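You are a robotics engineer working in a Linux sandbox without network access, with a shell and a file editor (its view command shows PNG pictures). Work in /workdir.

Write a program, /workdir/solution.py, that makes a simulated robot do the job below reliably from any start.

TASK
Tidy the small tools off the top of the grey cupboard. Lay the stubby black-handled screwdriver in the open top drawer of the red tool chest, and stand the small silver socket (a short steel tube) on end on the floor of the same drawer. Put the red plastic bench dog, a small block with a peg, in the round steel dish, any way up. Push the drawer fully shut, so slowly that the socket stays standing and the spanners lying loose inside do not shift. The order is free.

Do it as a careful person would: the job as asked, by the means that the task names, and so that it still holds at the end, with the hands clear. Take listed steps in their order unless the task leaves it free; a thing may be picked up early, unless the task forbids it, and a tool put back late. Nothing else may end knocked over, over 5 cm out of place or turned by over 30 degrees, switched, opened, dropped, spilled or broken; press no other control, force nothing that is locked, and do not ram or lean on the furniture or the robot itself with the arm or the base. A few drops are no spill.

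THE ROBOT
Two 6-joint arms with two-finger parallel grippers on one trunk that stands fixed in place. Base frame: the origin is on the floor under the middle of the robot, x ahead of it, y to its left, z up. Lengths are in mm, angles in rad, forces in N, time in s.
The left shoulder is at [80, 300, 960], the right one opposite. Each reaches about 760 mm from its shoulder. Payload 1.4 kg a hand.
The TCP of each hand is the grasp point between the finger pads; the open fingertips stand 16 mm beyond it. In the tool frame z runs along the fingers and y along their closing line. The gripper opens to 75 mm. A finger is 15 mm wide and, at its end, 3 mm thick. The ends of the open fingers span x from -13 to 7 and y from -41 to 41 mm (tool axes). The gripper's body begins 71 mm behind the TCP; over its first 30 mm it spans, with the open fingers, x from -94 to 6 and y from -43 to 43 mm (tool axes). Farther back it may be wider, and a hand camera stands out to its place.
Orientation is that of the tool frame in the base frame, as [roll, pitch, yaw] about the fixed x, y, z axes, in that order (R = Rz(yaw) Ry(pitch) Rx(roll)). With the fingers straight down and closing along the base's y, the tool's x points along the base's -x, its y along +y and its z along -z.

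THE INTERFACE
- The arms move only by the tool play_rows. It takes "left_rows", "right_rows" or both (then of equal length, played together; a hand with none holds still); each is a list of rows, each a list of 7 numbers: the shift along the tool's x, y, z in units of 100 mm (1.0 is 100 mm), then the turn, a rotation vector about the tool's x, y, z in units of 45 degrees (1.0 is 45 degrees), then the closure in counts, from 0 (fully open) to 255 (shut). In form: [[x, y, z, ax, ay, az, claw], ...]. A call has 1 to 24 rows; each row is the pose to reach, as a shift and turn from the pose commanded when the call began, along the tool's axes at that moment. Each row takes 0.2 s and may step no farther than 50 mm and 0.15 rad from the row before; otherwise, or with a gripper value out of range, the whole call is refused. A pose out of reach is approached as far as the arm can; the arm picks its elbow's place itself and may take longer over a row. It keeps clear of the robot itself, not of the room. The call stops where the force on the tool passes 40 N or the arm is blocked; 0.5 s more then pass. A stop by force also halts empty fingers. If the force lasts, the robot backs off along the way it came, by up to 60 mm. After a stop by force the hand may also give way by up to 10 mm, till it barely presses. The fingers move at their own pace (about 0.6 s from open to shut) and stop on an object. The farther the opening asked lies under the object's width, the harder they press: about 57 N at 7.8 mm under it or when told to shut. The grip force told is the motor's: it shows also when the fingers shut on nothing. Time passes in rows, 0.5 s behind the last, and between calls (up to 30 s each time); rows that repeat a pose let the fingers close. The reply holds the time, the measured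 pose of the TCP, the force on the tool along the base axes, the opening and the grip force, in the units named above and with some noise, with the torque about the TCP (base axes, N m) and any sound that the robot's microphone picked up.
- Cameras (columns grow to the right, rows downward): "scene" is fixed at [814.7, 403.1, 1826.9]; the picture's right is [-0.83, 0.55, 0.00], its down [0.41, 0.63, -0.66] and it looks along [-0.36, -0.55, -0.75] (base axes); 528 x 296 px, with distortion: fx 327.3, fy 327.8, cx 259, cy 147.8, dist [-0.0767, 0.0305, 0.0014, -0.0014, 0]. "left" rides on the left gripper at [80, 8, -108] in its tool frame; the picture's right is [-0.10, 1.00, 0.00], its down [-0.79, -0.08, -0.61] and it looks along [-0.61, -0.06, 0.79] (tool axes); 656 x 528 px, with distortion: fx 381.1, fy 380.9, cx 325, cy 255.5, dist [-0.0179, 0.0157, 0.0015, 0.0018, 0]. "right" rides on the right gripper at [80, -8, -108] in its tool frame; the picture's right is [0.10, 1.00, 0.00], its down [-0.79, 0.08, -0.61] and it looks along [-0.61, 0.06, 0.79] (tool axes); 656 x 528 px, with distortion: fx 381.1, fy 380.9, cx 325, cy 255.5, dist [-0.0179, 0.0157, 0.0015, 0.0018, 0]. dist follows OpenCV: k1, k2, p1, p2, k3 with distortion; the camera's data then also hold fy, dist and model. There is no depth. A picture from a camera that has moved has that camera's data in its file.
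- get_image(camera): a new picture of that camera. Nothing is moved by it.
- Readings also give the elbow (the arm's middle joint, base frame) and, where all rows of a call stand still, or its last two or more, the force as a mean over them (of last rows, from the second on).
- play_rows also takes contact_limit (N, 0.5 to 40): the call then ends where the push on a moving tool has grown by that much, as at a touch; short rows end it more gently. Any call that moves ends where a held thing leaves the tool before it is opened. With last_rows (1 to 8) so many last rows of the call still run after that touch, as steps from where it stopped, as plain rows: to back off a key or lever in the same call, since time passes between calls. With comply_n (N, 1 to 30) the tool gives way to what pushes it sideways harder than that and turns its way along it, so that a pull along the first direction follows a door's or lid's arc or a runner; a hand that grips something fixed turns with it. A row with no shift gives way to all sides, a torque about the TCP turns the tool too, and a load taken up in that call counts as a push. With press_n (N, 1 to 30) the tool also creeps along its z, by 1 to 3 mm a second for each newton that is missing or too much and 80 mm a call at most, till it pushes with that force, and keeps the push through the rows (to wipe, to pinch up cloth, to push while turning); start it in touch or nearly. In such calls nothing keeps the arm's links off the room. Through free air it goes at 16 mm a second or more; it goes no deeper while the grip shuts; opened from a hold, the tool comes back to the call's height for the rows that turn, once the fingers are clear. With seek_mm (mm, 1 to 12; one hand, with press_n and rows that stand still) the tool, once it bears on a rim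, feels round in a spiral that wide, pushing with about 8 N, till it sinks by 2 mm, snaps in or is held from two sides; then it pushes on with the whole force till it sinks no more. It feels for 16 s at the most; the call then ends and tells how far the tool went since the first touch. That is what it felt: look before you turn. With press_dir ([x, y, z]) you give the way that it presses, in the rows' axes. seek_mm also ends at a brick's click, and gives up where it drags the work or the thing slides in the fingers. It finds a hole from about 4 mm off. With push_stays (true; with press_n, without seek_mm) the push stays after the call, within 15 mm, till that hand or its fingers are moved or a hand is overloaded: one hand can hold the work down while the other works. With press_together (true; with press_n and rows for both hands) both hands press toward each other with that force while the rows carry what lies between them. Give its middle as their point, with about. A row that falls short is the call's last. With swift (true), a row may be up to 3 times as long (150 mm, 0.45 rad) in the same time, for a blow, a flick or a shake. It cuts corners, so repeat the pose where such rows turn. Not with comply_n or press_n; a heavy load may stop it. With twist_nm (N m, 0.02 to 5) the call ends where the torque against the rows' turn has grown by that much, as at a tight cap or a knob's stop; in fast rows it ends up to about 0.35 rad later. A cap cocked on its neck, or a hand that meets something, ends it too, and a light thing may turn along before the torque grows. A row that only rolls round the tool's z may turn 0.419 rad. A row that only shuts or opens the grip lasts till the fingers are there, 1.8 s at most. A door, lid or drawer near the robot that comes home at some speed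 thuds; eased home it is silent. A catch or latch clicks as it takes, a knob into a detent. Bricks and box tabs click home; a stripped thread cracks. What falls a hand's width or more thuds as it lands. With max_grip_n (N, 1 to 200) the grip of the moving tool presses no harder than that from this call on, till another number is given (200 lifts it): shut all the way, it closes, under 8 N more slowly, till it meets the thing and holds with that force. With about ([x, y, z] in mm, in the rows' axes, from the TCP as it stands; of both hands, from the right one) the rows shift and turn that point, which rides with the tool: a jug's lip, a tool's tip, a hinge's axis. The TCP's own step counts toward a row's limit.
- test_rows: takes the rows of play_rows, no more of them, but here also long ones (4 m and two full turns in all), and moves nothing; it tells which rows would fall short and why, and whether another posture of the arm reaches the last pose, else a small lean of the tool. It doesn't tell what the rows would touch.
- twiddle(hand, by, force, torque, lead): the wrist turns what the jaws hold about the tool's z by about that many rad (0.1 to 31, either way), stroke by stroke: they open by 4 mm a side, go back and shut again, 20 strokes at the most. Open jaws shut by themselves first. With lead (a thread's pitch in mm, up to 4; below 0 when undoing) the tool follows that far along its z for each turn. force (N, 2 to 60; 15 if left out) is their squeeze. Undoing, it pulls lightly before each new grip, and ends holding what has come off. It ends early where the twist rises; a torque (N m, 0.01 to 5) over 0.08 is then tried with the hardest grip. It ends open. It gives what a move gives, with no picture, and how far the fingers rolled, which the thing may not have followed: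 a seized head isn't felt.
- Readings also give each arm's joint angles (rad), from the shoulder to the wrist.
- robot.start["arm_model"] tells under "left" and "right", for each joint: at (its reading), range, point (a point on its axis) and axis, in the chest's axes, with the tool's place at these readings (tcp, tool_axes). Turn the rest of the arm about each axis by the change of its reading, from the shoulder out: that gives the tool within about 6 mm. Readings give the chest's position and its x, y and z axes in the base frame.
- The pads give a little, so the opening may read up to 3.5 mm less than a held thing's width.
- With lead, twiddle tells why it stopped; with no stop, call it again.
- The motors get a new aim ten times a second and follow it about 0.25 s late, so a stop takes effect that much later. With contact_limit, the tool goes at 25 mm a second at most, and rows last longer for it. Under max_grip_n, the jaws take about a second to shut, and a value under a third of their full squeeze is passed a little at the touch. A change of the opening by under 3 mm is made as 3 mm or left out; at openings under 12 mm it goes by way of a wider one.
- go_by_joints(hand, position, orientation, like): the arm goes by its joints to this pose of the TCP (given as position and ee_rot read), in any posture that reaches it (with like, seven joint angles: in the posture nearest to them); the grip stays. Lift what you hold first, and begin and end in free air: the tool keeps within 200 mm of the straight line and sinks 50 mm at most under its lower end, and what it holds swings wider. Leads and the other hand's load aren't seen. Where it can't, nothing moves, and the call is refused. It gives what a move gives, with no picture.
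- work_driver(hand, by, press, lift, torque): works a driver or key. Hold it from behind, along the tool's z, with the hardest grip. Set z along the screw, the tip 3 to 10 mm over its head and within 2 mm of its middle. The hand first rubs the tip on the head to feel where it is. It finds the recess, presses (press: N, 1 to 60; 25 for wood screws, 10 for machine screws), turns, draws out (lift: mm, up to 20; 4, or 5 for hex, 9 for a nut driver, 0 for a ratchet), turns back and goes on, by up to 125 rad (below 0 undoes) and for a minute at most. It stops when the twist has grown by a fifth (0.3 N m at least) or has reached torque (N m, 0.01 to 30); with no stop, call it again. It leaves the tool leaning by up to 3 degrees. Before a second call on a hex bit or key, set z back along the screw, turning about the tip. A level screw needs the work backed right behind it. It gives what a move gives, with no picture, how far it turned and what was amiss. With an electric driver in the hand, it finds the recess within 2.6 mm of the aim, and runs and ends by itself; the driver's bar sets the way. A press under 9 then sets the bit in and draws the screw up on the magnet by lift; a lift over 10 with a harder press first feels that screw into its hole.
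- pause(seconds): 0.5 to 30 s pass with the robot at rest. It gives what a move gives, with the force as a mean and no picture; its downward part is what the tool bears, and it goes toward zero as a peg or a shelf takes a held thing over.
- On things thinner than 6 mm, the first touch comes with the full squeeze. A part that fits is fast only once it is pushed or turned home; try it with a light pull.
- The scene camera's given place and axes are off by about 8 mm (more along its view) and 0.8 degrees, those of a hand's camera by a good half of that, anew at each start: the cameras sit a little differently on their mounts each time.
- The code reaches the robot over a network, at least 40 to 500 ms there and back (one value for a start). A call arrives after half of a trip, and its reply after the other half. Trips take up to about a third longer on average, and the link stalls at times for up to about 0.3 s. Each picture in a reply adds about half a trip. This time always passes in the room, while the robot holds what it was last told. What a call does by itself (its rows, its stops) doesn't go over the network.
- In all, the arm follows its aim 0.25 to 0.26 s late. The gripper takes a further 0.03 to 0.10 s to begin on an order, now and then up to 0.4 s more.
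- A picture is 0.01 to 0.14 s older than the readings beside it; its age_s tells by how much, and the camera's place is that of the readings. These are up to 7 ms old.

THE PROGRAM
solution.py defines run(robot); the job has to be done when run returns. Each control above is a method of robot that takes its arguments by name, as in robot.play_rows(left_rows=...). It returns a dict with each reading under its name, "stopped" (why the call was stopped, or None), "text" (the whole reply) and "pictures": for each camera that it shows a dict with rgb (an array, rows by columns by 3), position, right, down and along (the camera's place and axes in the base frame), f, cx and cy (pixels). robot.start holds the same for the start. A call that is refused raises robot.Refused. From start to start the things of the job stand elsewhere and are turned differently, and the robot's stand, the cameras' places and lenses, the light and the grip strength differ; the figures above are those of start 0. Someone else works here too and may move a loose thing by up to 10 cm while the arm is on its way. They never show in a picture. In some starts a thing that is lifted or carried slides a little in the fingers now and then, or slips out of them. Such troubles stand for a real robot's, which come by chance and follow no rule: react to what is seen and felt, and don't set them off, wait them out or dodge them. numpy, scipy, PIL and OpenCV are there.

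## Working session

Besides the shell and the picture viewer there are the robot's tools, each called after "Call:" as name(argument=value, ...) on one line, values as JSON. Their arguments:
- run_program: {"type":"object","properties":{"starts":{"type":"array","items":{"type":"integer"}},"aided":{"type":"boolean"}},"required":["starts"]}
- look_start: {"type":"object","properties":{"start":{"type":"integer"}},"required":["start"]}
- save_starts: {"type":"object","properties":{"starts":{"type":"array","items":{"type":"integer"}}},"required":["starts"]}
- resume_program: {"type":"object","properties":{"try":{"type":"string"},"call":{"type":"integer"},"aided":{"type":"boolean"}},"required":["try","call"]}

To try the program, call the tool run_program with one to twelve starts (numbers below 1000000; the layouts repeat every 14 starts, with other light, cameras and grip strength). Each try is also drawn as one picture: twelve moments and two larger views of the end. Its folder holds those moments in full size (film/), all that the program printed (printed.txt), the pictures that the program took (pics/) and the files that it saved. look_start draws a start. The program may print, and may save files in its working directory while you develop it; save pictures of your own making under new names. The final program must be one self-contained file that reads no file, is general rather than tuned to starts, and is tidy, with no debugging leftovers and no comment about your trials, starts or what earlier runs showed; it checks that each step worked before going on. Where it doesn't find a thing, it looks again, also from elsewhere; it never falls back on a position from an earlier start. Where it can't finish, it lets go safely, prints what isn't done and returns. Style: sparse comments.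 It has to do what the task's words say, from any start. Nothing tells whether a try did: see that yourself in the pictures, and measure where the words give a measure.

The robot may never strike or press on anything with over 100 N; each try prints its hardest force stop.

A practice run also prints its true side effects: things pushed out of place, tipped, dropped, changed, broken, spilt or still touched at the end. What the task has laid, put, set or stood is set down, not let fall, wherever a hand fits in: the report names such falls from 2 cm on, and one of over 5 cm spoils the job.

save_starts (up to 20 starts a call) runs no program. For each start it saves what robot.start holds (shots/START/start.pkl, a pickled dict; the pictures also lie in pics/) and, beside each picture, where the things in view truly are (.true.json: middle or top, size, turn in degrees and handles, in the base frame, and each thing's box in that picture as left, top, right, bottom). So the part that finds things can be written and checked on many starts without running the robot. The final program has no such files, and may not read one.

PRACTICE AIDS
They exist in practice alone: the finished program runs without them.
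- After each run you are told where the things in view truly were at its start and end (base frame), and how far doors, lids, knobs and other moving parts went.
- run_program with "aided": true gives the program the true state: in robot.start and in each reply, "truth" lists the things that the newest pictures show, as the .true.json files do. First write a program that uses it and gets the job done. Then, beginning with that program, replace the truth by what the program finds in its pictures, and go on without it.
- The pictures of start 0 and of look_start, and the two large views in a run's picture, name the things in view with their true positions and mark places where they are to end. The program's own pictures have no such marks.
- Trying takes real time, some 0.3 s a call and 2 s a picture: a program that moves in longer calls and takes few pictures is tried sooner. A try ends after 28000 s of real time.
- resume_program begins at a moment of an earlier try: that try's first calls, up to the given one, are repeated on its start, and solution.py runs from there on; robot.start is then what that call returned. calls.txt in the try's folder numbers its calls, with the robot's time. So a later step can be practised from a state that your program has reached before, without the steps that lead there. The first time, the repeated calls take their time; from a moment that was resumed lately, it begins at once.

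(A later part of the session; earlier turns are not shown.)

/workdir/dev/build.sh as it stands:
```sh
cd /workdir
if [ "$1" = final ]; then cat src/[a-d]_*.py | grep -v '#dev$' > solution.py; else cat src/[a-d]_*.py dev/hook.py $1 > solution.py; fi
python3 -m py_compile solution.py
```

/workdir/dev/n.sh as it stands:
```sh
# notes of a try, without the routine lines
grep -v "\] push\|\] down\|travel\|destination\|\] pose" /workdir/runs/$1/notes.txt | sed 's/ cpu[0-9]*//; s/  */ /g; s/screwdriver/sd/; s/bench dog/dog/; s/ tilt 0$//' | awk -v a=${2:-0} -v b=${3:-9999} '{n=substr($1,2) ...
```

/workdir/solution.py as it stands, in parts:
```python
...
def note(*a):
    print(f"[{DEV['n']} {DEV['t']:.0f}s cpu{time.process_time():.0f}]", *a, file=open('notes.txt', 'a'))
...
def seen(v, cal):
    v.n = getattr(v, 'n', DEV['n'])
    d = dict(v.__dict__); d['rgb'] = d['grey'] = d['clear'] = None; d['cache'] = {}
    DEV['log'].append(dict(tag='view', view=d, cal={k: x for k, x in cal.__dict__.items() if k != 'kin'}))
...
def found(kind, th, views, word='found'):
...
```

Call:
run_program(starts=[115,118,121,122,128])

```text
start 115: the program ran to its end; ended at 404 s after 202 calls; force stops 0; side effects: none; picture: runs/030_start115/film.png
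truly, at the start (base frame, mm): thirteen millimetre socket middle [514.0, -282.0, 914.0], turned -127.0 degrees; top tool chest drawer inside top [409.0, -700.0, 852.0], turned -90.0 degrees; stubby screwdriver middle [659.0, -213.0, 916.0], turned -119.0 degrees; bench dog middle [555.0, -22.0, 920.0], turned 87.0 degrees; steel parts dish middle [537.0, 128.0, 921.0], turned 105.0 degrees; top tool chest drawer middle [319.0, -700.0, 872.0], slid to 250.0 (shut 0.0, open 375.0); ten millimetre spanner middle [299.0, -469.0, 855.0], turned 81.0 degrees; measuring jug middle [588.0, 349.0, 972.0], turned -120.0 degrees; twelve millimetre spanner middle [359.0, -650.0, 856.0], turned -179.0 degrees; shop towel middle [627.0, -551.0, 961.0], its own corners [[764.0, -396.0, 961.0], [483.0, -413.0, 961.0], [495.0, -697.0, 962.0], [776.0, -680.0, 961.0]], 100% lying open; fourteen millimetre spanner middle [359.0, -735.0, 856.0], turned -180.0 degrees; left cupboard door middle [457.0, 245.0, 470.0], turned to 0.0 degrees (shut 0.0, open 105.0)
truly, at the end (base frame, mm): bench dog middle [537.0, 131.0, 935.0], turned 126.0 degrees; steel parts dish middle [537.0, 128.0, 921.0], turned 105.0 degrees; top tool chest drawer middle [569.0, -700.0, 872.0], slid to -0.0 (shut 0.0, open 375.0); shop towel middle [627.0, -551.0, 961.0], its own corners [[764.0, -396.0, 961.0], [483.0, -413.0, 961.0], [495.0, -697.0, 962.0], [776.0, -680.0, 961.0]], 100% lying open; measuring jug middle [588.0, 349.0, 972.0], turned -120.0 degrees; second tool chest drawer middle [569.0, -700.0, 779.0], slid to 0.0 (shut 0.0, open 375.0); third tool chest drawer middle [569.0, -700.0, 685.0], slid to 0.0 (shut 0.0, open 375.0); left cupboard door middle [457.0, 245.0, 470.0], turned to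 0.0 degrees (shut 0.0, open 105.0)
truly, parts that move: top tool chest drawer slides from 0 (shut) to 375 (open) mm: 250 at the start, -0 to 250 on the way, -0 at the end; left cupboard door turns from 0 (shut) to 105 (open) degrees: 0 at the start, 0 to 0 on the way, 0 at the end; bottom right parts cabinet drawer slides from 0 (shut) to 125 (open) mm: 0 at the start, 0 to 0 on the way, 0 at the end; bottom third parts cabinet drawer slides from 0 (shut) to 125 (open) mm: 0 at the start, 0 to 0 on the way, 0 at the end; bottom second parts cabinet drawer slides from 0 (shut) to 125 (open) mm: 0 at the start, 0 to 0 on the way, 0 at the end; third right parts cabinet drawer slides from 0 (shut) to 125 (open) mm: 0 at the start, 0 to 0 on the way, 0 at the end; third third parts cabinet drawer slides from 0 (shut) to 125 (open) mm: 0 at the start, 0 to 0 on the way, 0 at the end; third second parts cabinet drawer slides from 0 (shut) to 125 (open) mm: 0 at the start, 0 to 0 on the way, 0 at the end

start 118: the program ran to its end; ended at 458 s after 219 calls; force stops 0; side effects: none; picture: runs/030_start118/film.png
truly, at the start (base frame, mm): thirteen millimetre socket middle [582.0, -147.0, 914.0], turned 15.0 degrees; top tool chest drawer inside top [459.0, -700.0, 852.0], turned -90.0 degrees; stubby screwdriver middle [646.0, -163.0, 916.0], turned 83.0 degrees; bench dog middle [756.0, -67.0, 920.0], turned -156.0 degrees; steel parts dish middle [659.0, 75.0, 921.0], turned 93.0 degrees; top tool chest drawer middle [369.0, -700.0, 872.0], slid to 250.0 (shut 0.0, open 375.0); ten millimetre spanner middle [329.0, -499.0, 855.0], turned -5.0 degrees; measuring jug middle [688.0, 290.0, 972.0], turned -120.0 degrees; twelve millimetre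 spanner middle [409.0, -650.0, 856.0], turned -179.0 degrees; left cupboard door middle [507.0, 245.0, 470.0], turned to 0.0 degrees (shut 0.0, open 105.0); fourteen millimetre spanner middle [409.0, -735.0, 856.0], turned -180.0 degrees; motor oil bottle middle [828.0, 350.0, 1011.0], turned -90.0 degrees
truly, at the end (base frame, mm): bench dog middle [630.0, 60.0, 936.0], turned -58.0 degrees; steel parts dish middle [659.0, 75.0, 921.0], turned 93.0 degrees; top tool chest drawer middle [619.0, -700.0, 872.0], slid to -0.0 (shut 0.0, open 375.0); shop towel middle [677.0, -551.0, 961.0], its own corners [[814.0, -396.0, 961.0], [533.0, -413.0, 961.0], [545.0, -697.0, 962.0], [826.0, -680.0, 961.0]], 100% lying open; measuring jug middle [688.0, 290.0, 972.0], turned -120.0 degrees; second tool chest drawer middle [619.0, -700.0, 779.0], slid to 0.0 (shut 0.0, open 375.0); left cupboard door middle [507.0, 245.0, 470.0], turned to 0.0 degrees (shut 0.0, open 105.0); third tool chest drawer middle [619.0, -700.0, 685.0], slid to 0.0 (shut 0.0, open 375.0); motor oil bottle middle [828.0, 350.0, 1011.0], turned -90.0 degrees
truly, parts that move: top tool chest drawer slides from 0 (shut) to 375 (open) mm: 250 at the start, 0 to 250 on the way, -0 at the end; left cupboard door turns from 0 (shut) to 105 (open) degrees: 0 at the start, 0 to 0 on the way, 0 at the end; bottom right parts cabinet drawer slides from 0 (shut) to 125 (open) mm: 0 at the start, 0 to 0 on the way, 0 at the end; bottom third parts cabinet drawer slides from 0 (shut) to 125 (open) mm: 0 at the start, 0 to 0 on the way, 0 at the end; bottom second parts cabinet drawer slides from 0 (shut) to 125 (open) mm: 0 at the start, 0 to 0 on the way, 0 at the end; third right parts cabinet drawer slides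 from 0 (shut) to 125 (open) mm: 0 at the start, 0 to 0 on the way, 0 at the end; third third parts cabinet drawer slides from 0 (shut) to 125 (open) mm: 0 at the start, 0 to 0 on the way, 0 at the end; third second parts cabinet drawer slides from 0 (shut) to 125 (open) mm: 0 at the start, 0 to 0 on the way, 0 at the end

start 121: the program ran to its end; ended at 329 s after 160 calls; force stops 0; side effects: none; picture: runs/030_start121/film.png
truly, at the start (base frame, mm): thirteen millimetre socket middle [515.0, -49.0, 914.0], turned -35.0 degrees; stubby screwdriver middle [489.0, -251.0, 916.0], turned 163.0 degrees; bench dog middle [635.0, 54.0, 920.0], turned -7.0 degrees; steel parts dish middle [516.0, 138.0, 921.0], turned 98.0 degrees; top tool chest drawer middle [319.0, -700.0, 872.0], slid to 250.0 (shut 0.0, open 375.0); ten millimetre spanner middle [381.0, -561.0, 855.0], turned 43.0 degrees; measuring jug middle [588.0, 370.0, 972.0], turned -120.0 degrees; twelve millimetre spanner middle [359.0, -650.0, 856.0], turned -179.0 degrees; shop towel middle [627.0, -551.0, 961.0], its own corners [[764.0, -396.0, 961.0], [483.0, -413.0, 961.0], [495.0, -697.0, 962.0], [776.0, -680.0, 961.0]], 100% lying open; fourteen millimetre spanner middle [359.0, -735.0, 856.0], turned -180.0 degrees; left cupboard door middle [457.0, 245.0, 470.0], turned to 0.0 degrees (shut 0.0, open 105.0)
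truly, at the end (base frame, mm): bench dog middle [503.0, 132.0, 935.0], turned 42.0 degrees; steel parts dish middle [516.0, 138.0, 921.0], turned 98.0 degrees; top tool chest drawer middle [569.0, -700.0, 872.0], slid to -0.0 (shut 0.0, open 375.0); shop towel middle [627.0, -551.0, 961.0], its own corners [[764.0, -396.0, 961.0], [483.0, -413.0, 961.0], [495.0, -697.0, 962.0], [776.0, -680.0, 961.0]], 100% lying open; measuring jug middle [588.0, 370.0, 972.0], turned -120.0 degrees; second tool chest drawer middle [569.0, -700.0, 779.0], slid to 0.0 (shut 0.0, open 375.0); third tool chest drawer middle [569.0, -700.0, 685.0], slid to 0.0 (shut 0.0, open 375.0); left cupboard door middle [457.0, 245.0, 470.0], turned to 0.0 degrees (shut 0.0, open 105.0)
truly, parts that move: top tool chest drawer slides from 0 (shut) to 375 (open) mm: 250 at the start, -0 to 250 on the way, -0 at the end; left cupboard door turns from 0 (shut) to 105 (open) degrees: 0 at the start, 0 to 0 on the way, 0 at the end; bottom right parts cabinet drawer slides from 0 (shut) to 125 (open) mm: 0 at the start, 0 to 0 on the way, 0 at the end; bottom third parts cabinet drawer slides from 0 (shut) to 125 (open) mm: 0 at the start, 0 to 0 on the way, 0 at the end; third right parts cabinet drawer slides from 0 (shut) to 125 (open) mm: 0 at the start, 0 to 0 on the way, 0 at the end; second tool chest drawer slides from 0 (shut) to 375 (open) mm: 0 at the start, 0 to 0 on the way, 0 at the end; third tool chest drawer slides from 0 (shut) to 375 (open) mm: 0 at the start, 0 to 0 on the way, 0 at the end; bottom second parts cabinet drawer slides from 0 (shut) to 125 (open) mm: 0 at the start, 0 to 0 on the way, 0 at the end

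start 122: the program ran to its end; ended at 394 s after 171 calls; force stops 0; side effects: none; picture: runs/030_start122/film.png
truly, at the start (base frame, mm): thirteen millimetre socket middle [601.0, -107.0, 914.0], turned -28.0 degrees; top tool chest drawer inside top [459.0, -750.0, 852.0], turned -90.0 degrees; stubby screwdriver middle [695.0, -252.0, 916.0], turned 165.0 degrees; bench dog middle [701.0, -44.0, 920.0], turned -139.0 degrees; steel parts dish middle [634.0, 114.0, 921.0], turned 5.0 degrees; top tool chest drawer middle [369.0, -750.0, 872.0], slid to 250.0 (shut 0.0, open 375.0); ten millimetre spanner middle [458.0, -583.0, 855.0], turned 108.0 degrees; measuring jug middle [638.0, 317.0, 972.0], turned -120.0 degrees; twelve millimetre spanner middle [409.0, -700.0, 856.0], turned -179.0 degrees; shop towel middle [677.0, -601.0, 961.0], its own corners [[814.0, -446.0, 961.0], [533.0, -463.0, 961.0], [545.0, -747.0, 962.0], [826.0, -730.0, 961.0]], 100% lying open; left cupboard door middle [507.0, 195.0, 470.0], turned to 0.0 degrees (shut 0.0, open 105.0); motor oil bottle middle [828.0, 300.0, 1011.0], turned -90.0 degrees
truly, at the end (base frame, mm): bench dog middle [623.0, 110.0, 935.0], turned -144.0 degrees; steel parts dish middle [634.0, 114.0, 921.0], turned 5.0 degrees; top tool chest drawer middle [619.0, -750.0, 872.0], slid to -0.0 (shut 0.0, open 375.0); measuring jug middle [638.0, 317.0, 972.0], turned -120.0 degrees; shop towel middle [677.0, -601.0, 961.0], its own corners [[814.0, -446.0, 961.0], [533.0, -463.0, 961.0], [545.0, -747.0, 962.0], [826.0, -730.0, 961.0]], 100% lying open; second tool chest drawer middle [619.0, -750.0, 779.0], slid to 0.0 (shut 0.0, open 375.0); left cupboard door middle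 [507.0, 195.0, 470.0], turned to 0.0 degrees (shut 0.0, open 105.0); motor oil bottle middle [828.0, 300.0, 1011.0], turned -90.0 degrees
truly, parts that move: top tool chest drawer slides from 0 (shut) to 375 (open) mm: 250 at the start, -0 to 250 on the way, -0 at the end; left cupboard door turns from 0 (shut) to 105 (open) degrees: 0 at the start, 0 to 0 on the way, 0 at the end; second tool chest drawer slides from 0 (shut) to 375 (open) mm: 0 at the start, 0 to 0 on the way, 0 at the end; bottom right parts cabinet drawer slides from 0 (shut) to 125 (open) mm: 0 at the start, 0 to 0 on the way, 0 at the end; bottom third parts cabinet drawer slides from 0 (shut) to 125 (open) mm: 0 at the start, 0 to 0 on the way, 0 at the end; bottom second parts cabinet drawer slides from 0 (shut) to 125 (open) mm: 0 at the start, 0 to 0 on the way, 0 at the end; third right parts cabinet drawer slides from 0 (shut) to 125 (open) mm: 0 at the start, 0 to 0 on the way, 0 at the end; third third parts cabinet drawer slides from 0 (shut) to 125 (open) mm: 0 at the start, 0 to 0 on the way, 0 at the end

start 128: the program ran to its end; ended at 409 s after 194 calls; force stops 0; side effects: none; picture: runs/030_start128/film.png
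truly, at the start (base frame, mm): thirteen millimetre socket middle [511.0, -151.0, 914.0], turned -166.0 degrees; top tool chest drawer inside top [459.0, -700.0, 852.0], turned -90.0 degrees; stubby screwdriver middle [663.0, -216.0, 916.0], turned 109.0 degrees; bench dog middle [697.0, -35.0, 920.0], turned 71.0 degrees; steel parts dish middle [624.0, 80.0, 921.0], turned 180.0 degrees; top tool chest drawer middle [369.0, -700.0, 872.0], slid to 250.0 (shut 0.0, open 375.0); ten millimetre spanner middle [314.0, -514.0, 855.0], turned 87.0 degrees; measuring jug middle [682.0, 290.0, 972.0], turned -120.0 degrees; twelve millimetre spanner middle [409.0, -650.0, 856.0], turned -179.0 degrees; left cupboard door middle [507.0, 245.0, 470.0], turned to 0.0 degrees (shut 0.0, open 105.0); motor oil bottle middle [828.0, 350.0, 1011.0], turned -90.0 degrees; fourteen millimetre spanner middle [409.0, -735.0, 856.0], turned -180.0 degrees
truly, at the end (base frame, mm): bench dog middle [636.0, 65.0, 935.0], turned 21.0 degrees; steel parts dish middle [624.0, 80.0, 921.0], turned -180.0 degrees; top tool chest drawer middle [619.0, -700.0, 872.0], slid to -0.0 (shut 0.0, open 375.0); shop towel middle [677.0, -551.0, 961.0], its own corners [[814.0, -396.0, 961.0], [533.0, -413.0, 961.0], [545.0, -697.0, 962.0], [826.0, -680.0, 961.0]], 100% lying open; measuring jug middle [682.0, 290.0, 972.0], turned -120.0 degrees; second tool chest drawer middle [619.0, -700.0, 779.0], slid to 0.0 (shut 0.0, open 375.0); left cupboard door middle [507.0, 245.0, 470.0], turned to 0.0 degrees (shut 0.0, open 105.0); third tool chest drawer middle [619.0, -700.0, 685.0], slid to 0.0 (shut 0.0, open 375.0); motor oil bottle middle [828.0, 350.0, 1011.0], turned -90.0 degrees
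truly, parts that move: top tool chest drawer slides from 0 (shut) to 375 (open) mm: 250 at the start, -0 to 250 on the way, -0 at the end; left cupboard door turns from 0 (shut) to 105 (open) degrees: 0 at the start, 0 to 0 on the way, 0 at the end; bottom right parts cabinet drawer slides from 0 (shut) to 125 (open) mm: 0 at the start, 0 to 0 on the way, 0 at the end; bottom third parts cabinet drawer slides from 0 (shut) to 125 (open) mm: 0 at the start, 0 to 0 on the way, 0 at the end; third right parts cabinet drawer slides from 0 (shut) to 125 (open) mm: 0 at the start, 0 to 0 on the way, 0 at the end; bottom second parts cabinet drawer slides from 0 (shut) to 125 (open) mm: 0 at the start, 0 to 0 on the way, 0 at the end; third third parts cabinet drawer slides from 0 (shut) to 125 (open) mm: 0 at the start, 0 to 0 on the way, 0 at the end; third second parts cabinet drawer slides from 0 (shut) to 125 (open) mm: 0 at the start, 0 to 0 on the way, 0 at the end
```

```bash
cd /workdir && python3 dev/sum.py 030_start115 030_start118 030_start121 030_start122 030_start128 | cut -c1-700; grep -h "STOP\|FAILED\|thud\|slip\|left the" runs/030_*/notes.txt | cut -c1-200 | head -20; echo; sh dev/n.sh 030_start118 95 200 | grep -v "track\|miss"
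```

```text
## 030_start115 loc 0.401 114 246 | 16 dish 0.37 [587 76.9 922]  | 18 sd 0.50 [723 -240 918] yaw 238  | 18 grasp sd True 4.16 34.3 lean 48 skew -15 | tr 0.03 | 22 sd | 26 sd 0.47 [688 -161 920] yaw 241  | 26 grasp sd True 2.66 34.3 lean 45 skew -15 | 38 grip 38.1 tr 0.50..0.44 x4 [0.5 -0.04 0.64] lift 38.1 arr 38.1 | down x9 [1.8 0.4 -2.2] | 59 sd 0.51 [596 -234 917] yaw 200  | 59 grasp sd True 0.9 34.3 lean 22 skew 0 | 71 grip 34.9 tr 0.57..0.43 x4 [0.11 1.39 0.7] lift 34.9 arr 34.6 | down x5 [1.6 -1. 0.3] | 89 sd 0.31 [407 -624 868] yaw 179  | 91 socket 0.36 [563 -331 913]  | 95 socket 0.51 [562 -331 914]  | 95 grasp socket True 0.08 18 lean 11 skew 0 | 107 grip 16.0 tr 0.31..0.31 x4 [-0.5
## 030_start118 loc 0.316 130 204 | 18 sd 0.49 [642 -238 919] yaw 82  | 18 grasp sd True 6.01 34.3 lean 31 skew -16 | 31 grip 37.5 tr 0.59..0.57 x4 [-1.42 -0.41 2.25] lift 37.5 arr 37.5 | down x3 [0.3 -0.7 1.9] | 50 sd 0.54 [545 -127 918] yaw 341  | 50 grasp sd True 1.37 34.3 lean 30 skew 0 | 62 grip 34.6 tr 0.56..0.54 x4 [-0.21 0.68 1.71] lift 34.6 arr 34.6 | down x6 [0.7 -1.2 -0.8] | 82 sd 0.23 [395 -622 870] yaw 43  | 84 socket 0.54 [581 -198 913]  | 84 grasp socket True 0.43 18 lean 30 skew 0 | 98 grip 17.3 tr 0.59..0.50 x5 [-2.74 -0.18 -2.07] lift 17.3 arr 17.3 | down x5 [3.4 -1.7 -0.5] | 116 socket 0.55 [418 -505 867]  | 118 dog 0.58 [763 -113 932] yaw 26  | 118 grasp dog True 16.33 27
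## 030_start121 loc 0.359 113 241 | 18 sd 0.57 [561 -308 917] yaw 163  | 18 grasp sd True 0.76 34.3 lean 8 skew 0 | 30 grip 35.0 tr 0.52..0.44 x4 [-0.61 0.64 0.19] lift 35.0 arr 35.0 | down x4 [-0.3 0.5 0.2] | 47 sd 0.34 [384 -563 867] yaw 192  | 50 socket 0.49 [564 -99.4 913]  | 50 grasp socket True 0.28 18 lean 24 skew 0 | tr 0.02 | 54 socket 0.26 [576 -153 907] yaw 97 rest 1  | 58 socket 0.66 [567 -177 915]  | 60 grasp socket True 0.03 18 lean 18 skew 0 | 72 grip 16.3 tr 0.56..0.49 x4 [-2.8 -1.01 -0.23] lift 16.3 arr 16.3 | down x4 [-0.3 0.3 2.1] | 89 socket 0.53 [298 -645 867]  | 92 dog 0.69 [690 11.2 932] yaw 171  | 92 grasp dog True 6.17 27 lean 57 skew 7 | 104 grip 27.2 tr 0.64..0.62 
## 030_start122 loc 0.310 130 260 | 18 sd 0.60 [719 -258 918] yaw 165  | 18 grasp sd True 2.88 34.3 lean 54 skew 0 | 30 grip 34.8 tr 0.58..0.58 x4 [-0.57 0.48 1.56] lift 34.8 arr 34.8 | down x5 [2.5 -2.2 -0.7] | 48 sd 0.34 [408 -637 869] yaw 124  | 51 socket 0.61 [603 -103 915]  | 51 grasp socket True 0.54 18 lean 36 skew 0 | tr 0.14 | 55 socket 0.38 [572 -96.9 908] yaw 29 rest 1  | 59 socket 0.61 [542 -112 914]  | 61 grasp socket True 0.16 18 lean 24 skew 0 | 75 grip 16.1 tr 0.64..0.54 x5 [0.44 -1. -2.4] lift 16.0 arr 16.0 | down x5 [-0. -0.6 0.3] | 93 socket 0.59 [383 -501 865]  | 96 dog 0.69 [706 -39.6 931] yaw 42  | 96 grasp dog True 5.36 27 lean 60 skew 0 | 112 grip 27.0 tr 0.66..0.63 x
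## 030_start128 loc 0.335 130 224 | 18 sd 0.51 [673 -290 919] yaw 111  | 18 grasp sd True 5.16 34.3 lean 55 skew 14 | 32 grip 37.6 tr 0.46..0.45 x5 [3.18 -1.91 3.51] lift 37.6 arr 37.6 | down x9 [3.5 -0.9 -5.1] | 53 sd 0.55 [598 -269 918] yaw 187  | 53 grasp sd True 0.97 34.3 lean 33 skew 0 | 65 grip 35.0 tr 0.52..0.44 x4 [1.1 -1.4 0.32] lift 35.0 arr 34.4 | down x5 [0.5 -0.2 -0.1] | 83 sd 0.32 [410 -587 869] yaw 139  | 85 socket 0.49 [509 -201 914]  | 85 grasp socket True 0.1 18 lean 11 skew 0 | 97 grip 17.3 tr 0.51..0.44 x4 [-0.24 -1.21 2.31] lift 17.3 arr 17.3 | down x6 [1.1 -0.8 0.3] | 116 socket 0.49 [363 -647 867]  | 119 dog 0.66 [705 -79.2 930] yaw 71  | 119 grasp dog True 6.5 27 lean

[98 220s] gripped 17.3
[99 222s] lifted 17.3 [-3.88 -0.12 37.44]
[101 230s] arrived 17.3
[116 251s] found socket 0.55 [ 418.8 -505.7 867. ] yaw 0 rest 0 
[118 257s] found dog 0.58 [ 763.1 -113.3 932.9] yaw 26 rest 0 
[118 257s] grasp dog True 16.33 27 57 [-0.77 -0.5 -0.39] [-1.31 -1.09 24.68] skew -30
[130 285s] gripped 31.9
[131 287s] lifted 31.9 [-0.72 1.26 37.15]
[133 294s] arrived 31.9
[147 317s] found dog 0.53 [ 545.7 -267.7 931.9] yaw 16 rest 0 
[147 317s] grasp dog True 0.74 27 57 [-0.63 0. -0.78] [0. 0. 0.] skew 0
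[159 337s] gripped 27.0
[160 339s] lifted 27.0 [ 1.89 0.42 24.79]
[161 344s] arrived 27.0
[175 364s] found dog 0.41 [656.9 24.1 924.4] yaw 304 rest 2 
[196 418s] handle 27.3
```

```bash
cd /workdir && sh dev/build.sh final; awk 'length>120' solution.py | wc -l; grep -c "note(\|seen(\|found(\|#dev\|truth\|open(" solution.py; md5sum solution.py; cp solution.py dev/final_031.py; grep -n "def bounded_step" -A 28 solution.py
```

```text
0
0
f6bda3d3d651135fab84cef03b477433  solution.py
114:    def bounded_step(self, H, pull, q):
115-        """A least-squares step in which a joint stops at its limit and the others make up for it."""
116-        low, high, step = self.low[:, None] - q, self.high[:, None] - q, np.zeros(q.shape)
117-        for _ in range(5):
118-            wanted = step + (pull - H @ step) / 1e7
119-            held = (wanted < low) | (wanted > high)
120-            weight = np.where(held, 1e13, 20)
121-            step = np.linalg.solve(H + weight * np.eye(6), pull + weight * held * wanted.clip(low, high))
122-        return (step / np.maximum(1, np.abs(step).max(-2, keepdims=True) / .5)).clip(low, high)[..., 0]
123-
124-    def inverse(self, p, R, offsets, start=None, lever=200.):
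125-        """Joint readings for one or many poses, and whether they reach them; a short lever lets the tool lean."""
126-        q = np.tile([0, .6, 1.4, .6, 1.57, 0] if start is None else start, p.shape[:-1] + (1,))
127-        if start is None:
128-            wrist = p + R @ WRIST - self.points[0]
129-            q[..., 0] = np.arctan2(wrist[..., 1], wrist[..., 0]) * self.axes[0, 2]
130-        for _ in range(22):
131-            p1, R1, points, axes = self.forward(q + offsets)
132-            twist = Rotation.from_matrix(R @ np.swapaxes(R1, -1, -2)).as_rotvec()
133-            error = np.concatenate([p - p1, lever * twist], -1)[..., None]
134-            if np.abs(error).max() < .05:
135-                break
136-            J = np.concatenate([np.cross(axes, p1[..., None, :] - points), lever * axes], -1)
137-            q = q + self.bounded_step(J @ np.swapaxes(J, -1, -2), J @ error, q[..., None])
138-        return q, np.abs(error).max((-1, -2)) < .5
139-
140-
141-class View:
142-    """A hand camera's picture, freed of distortion; R and p, its pose, are set by the calibration."""
```

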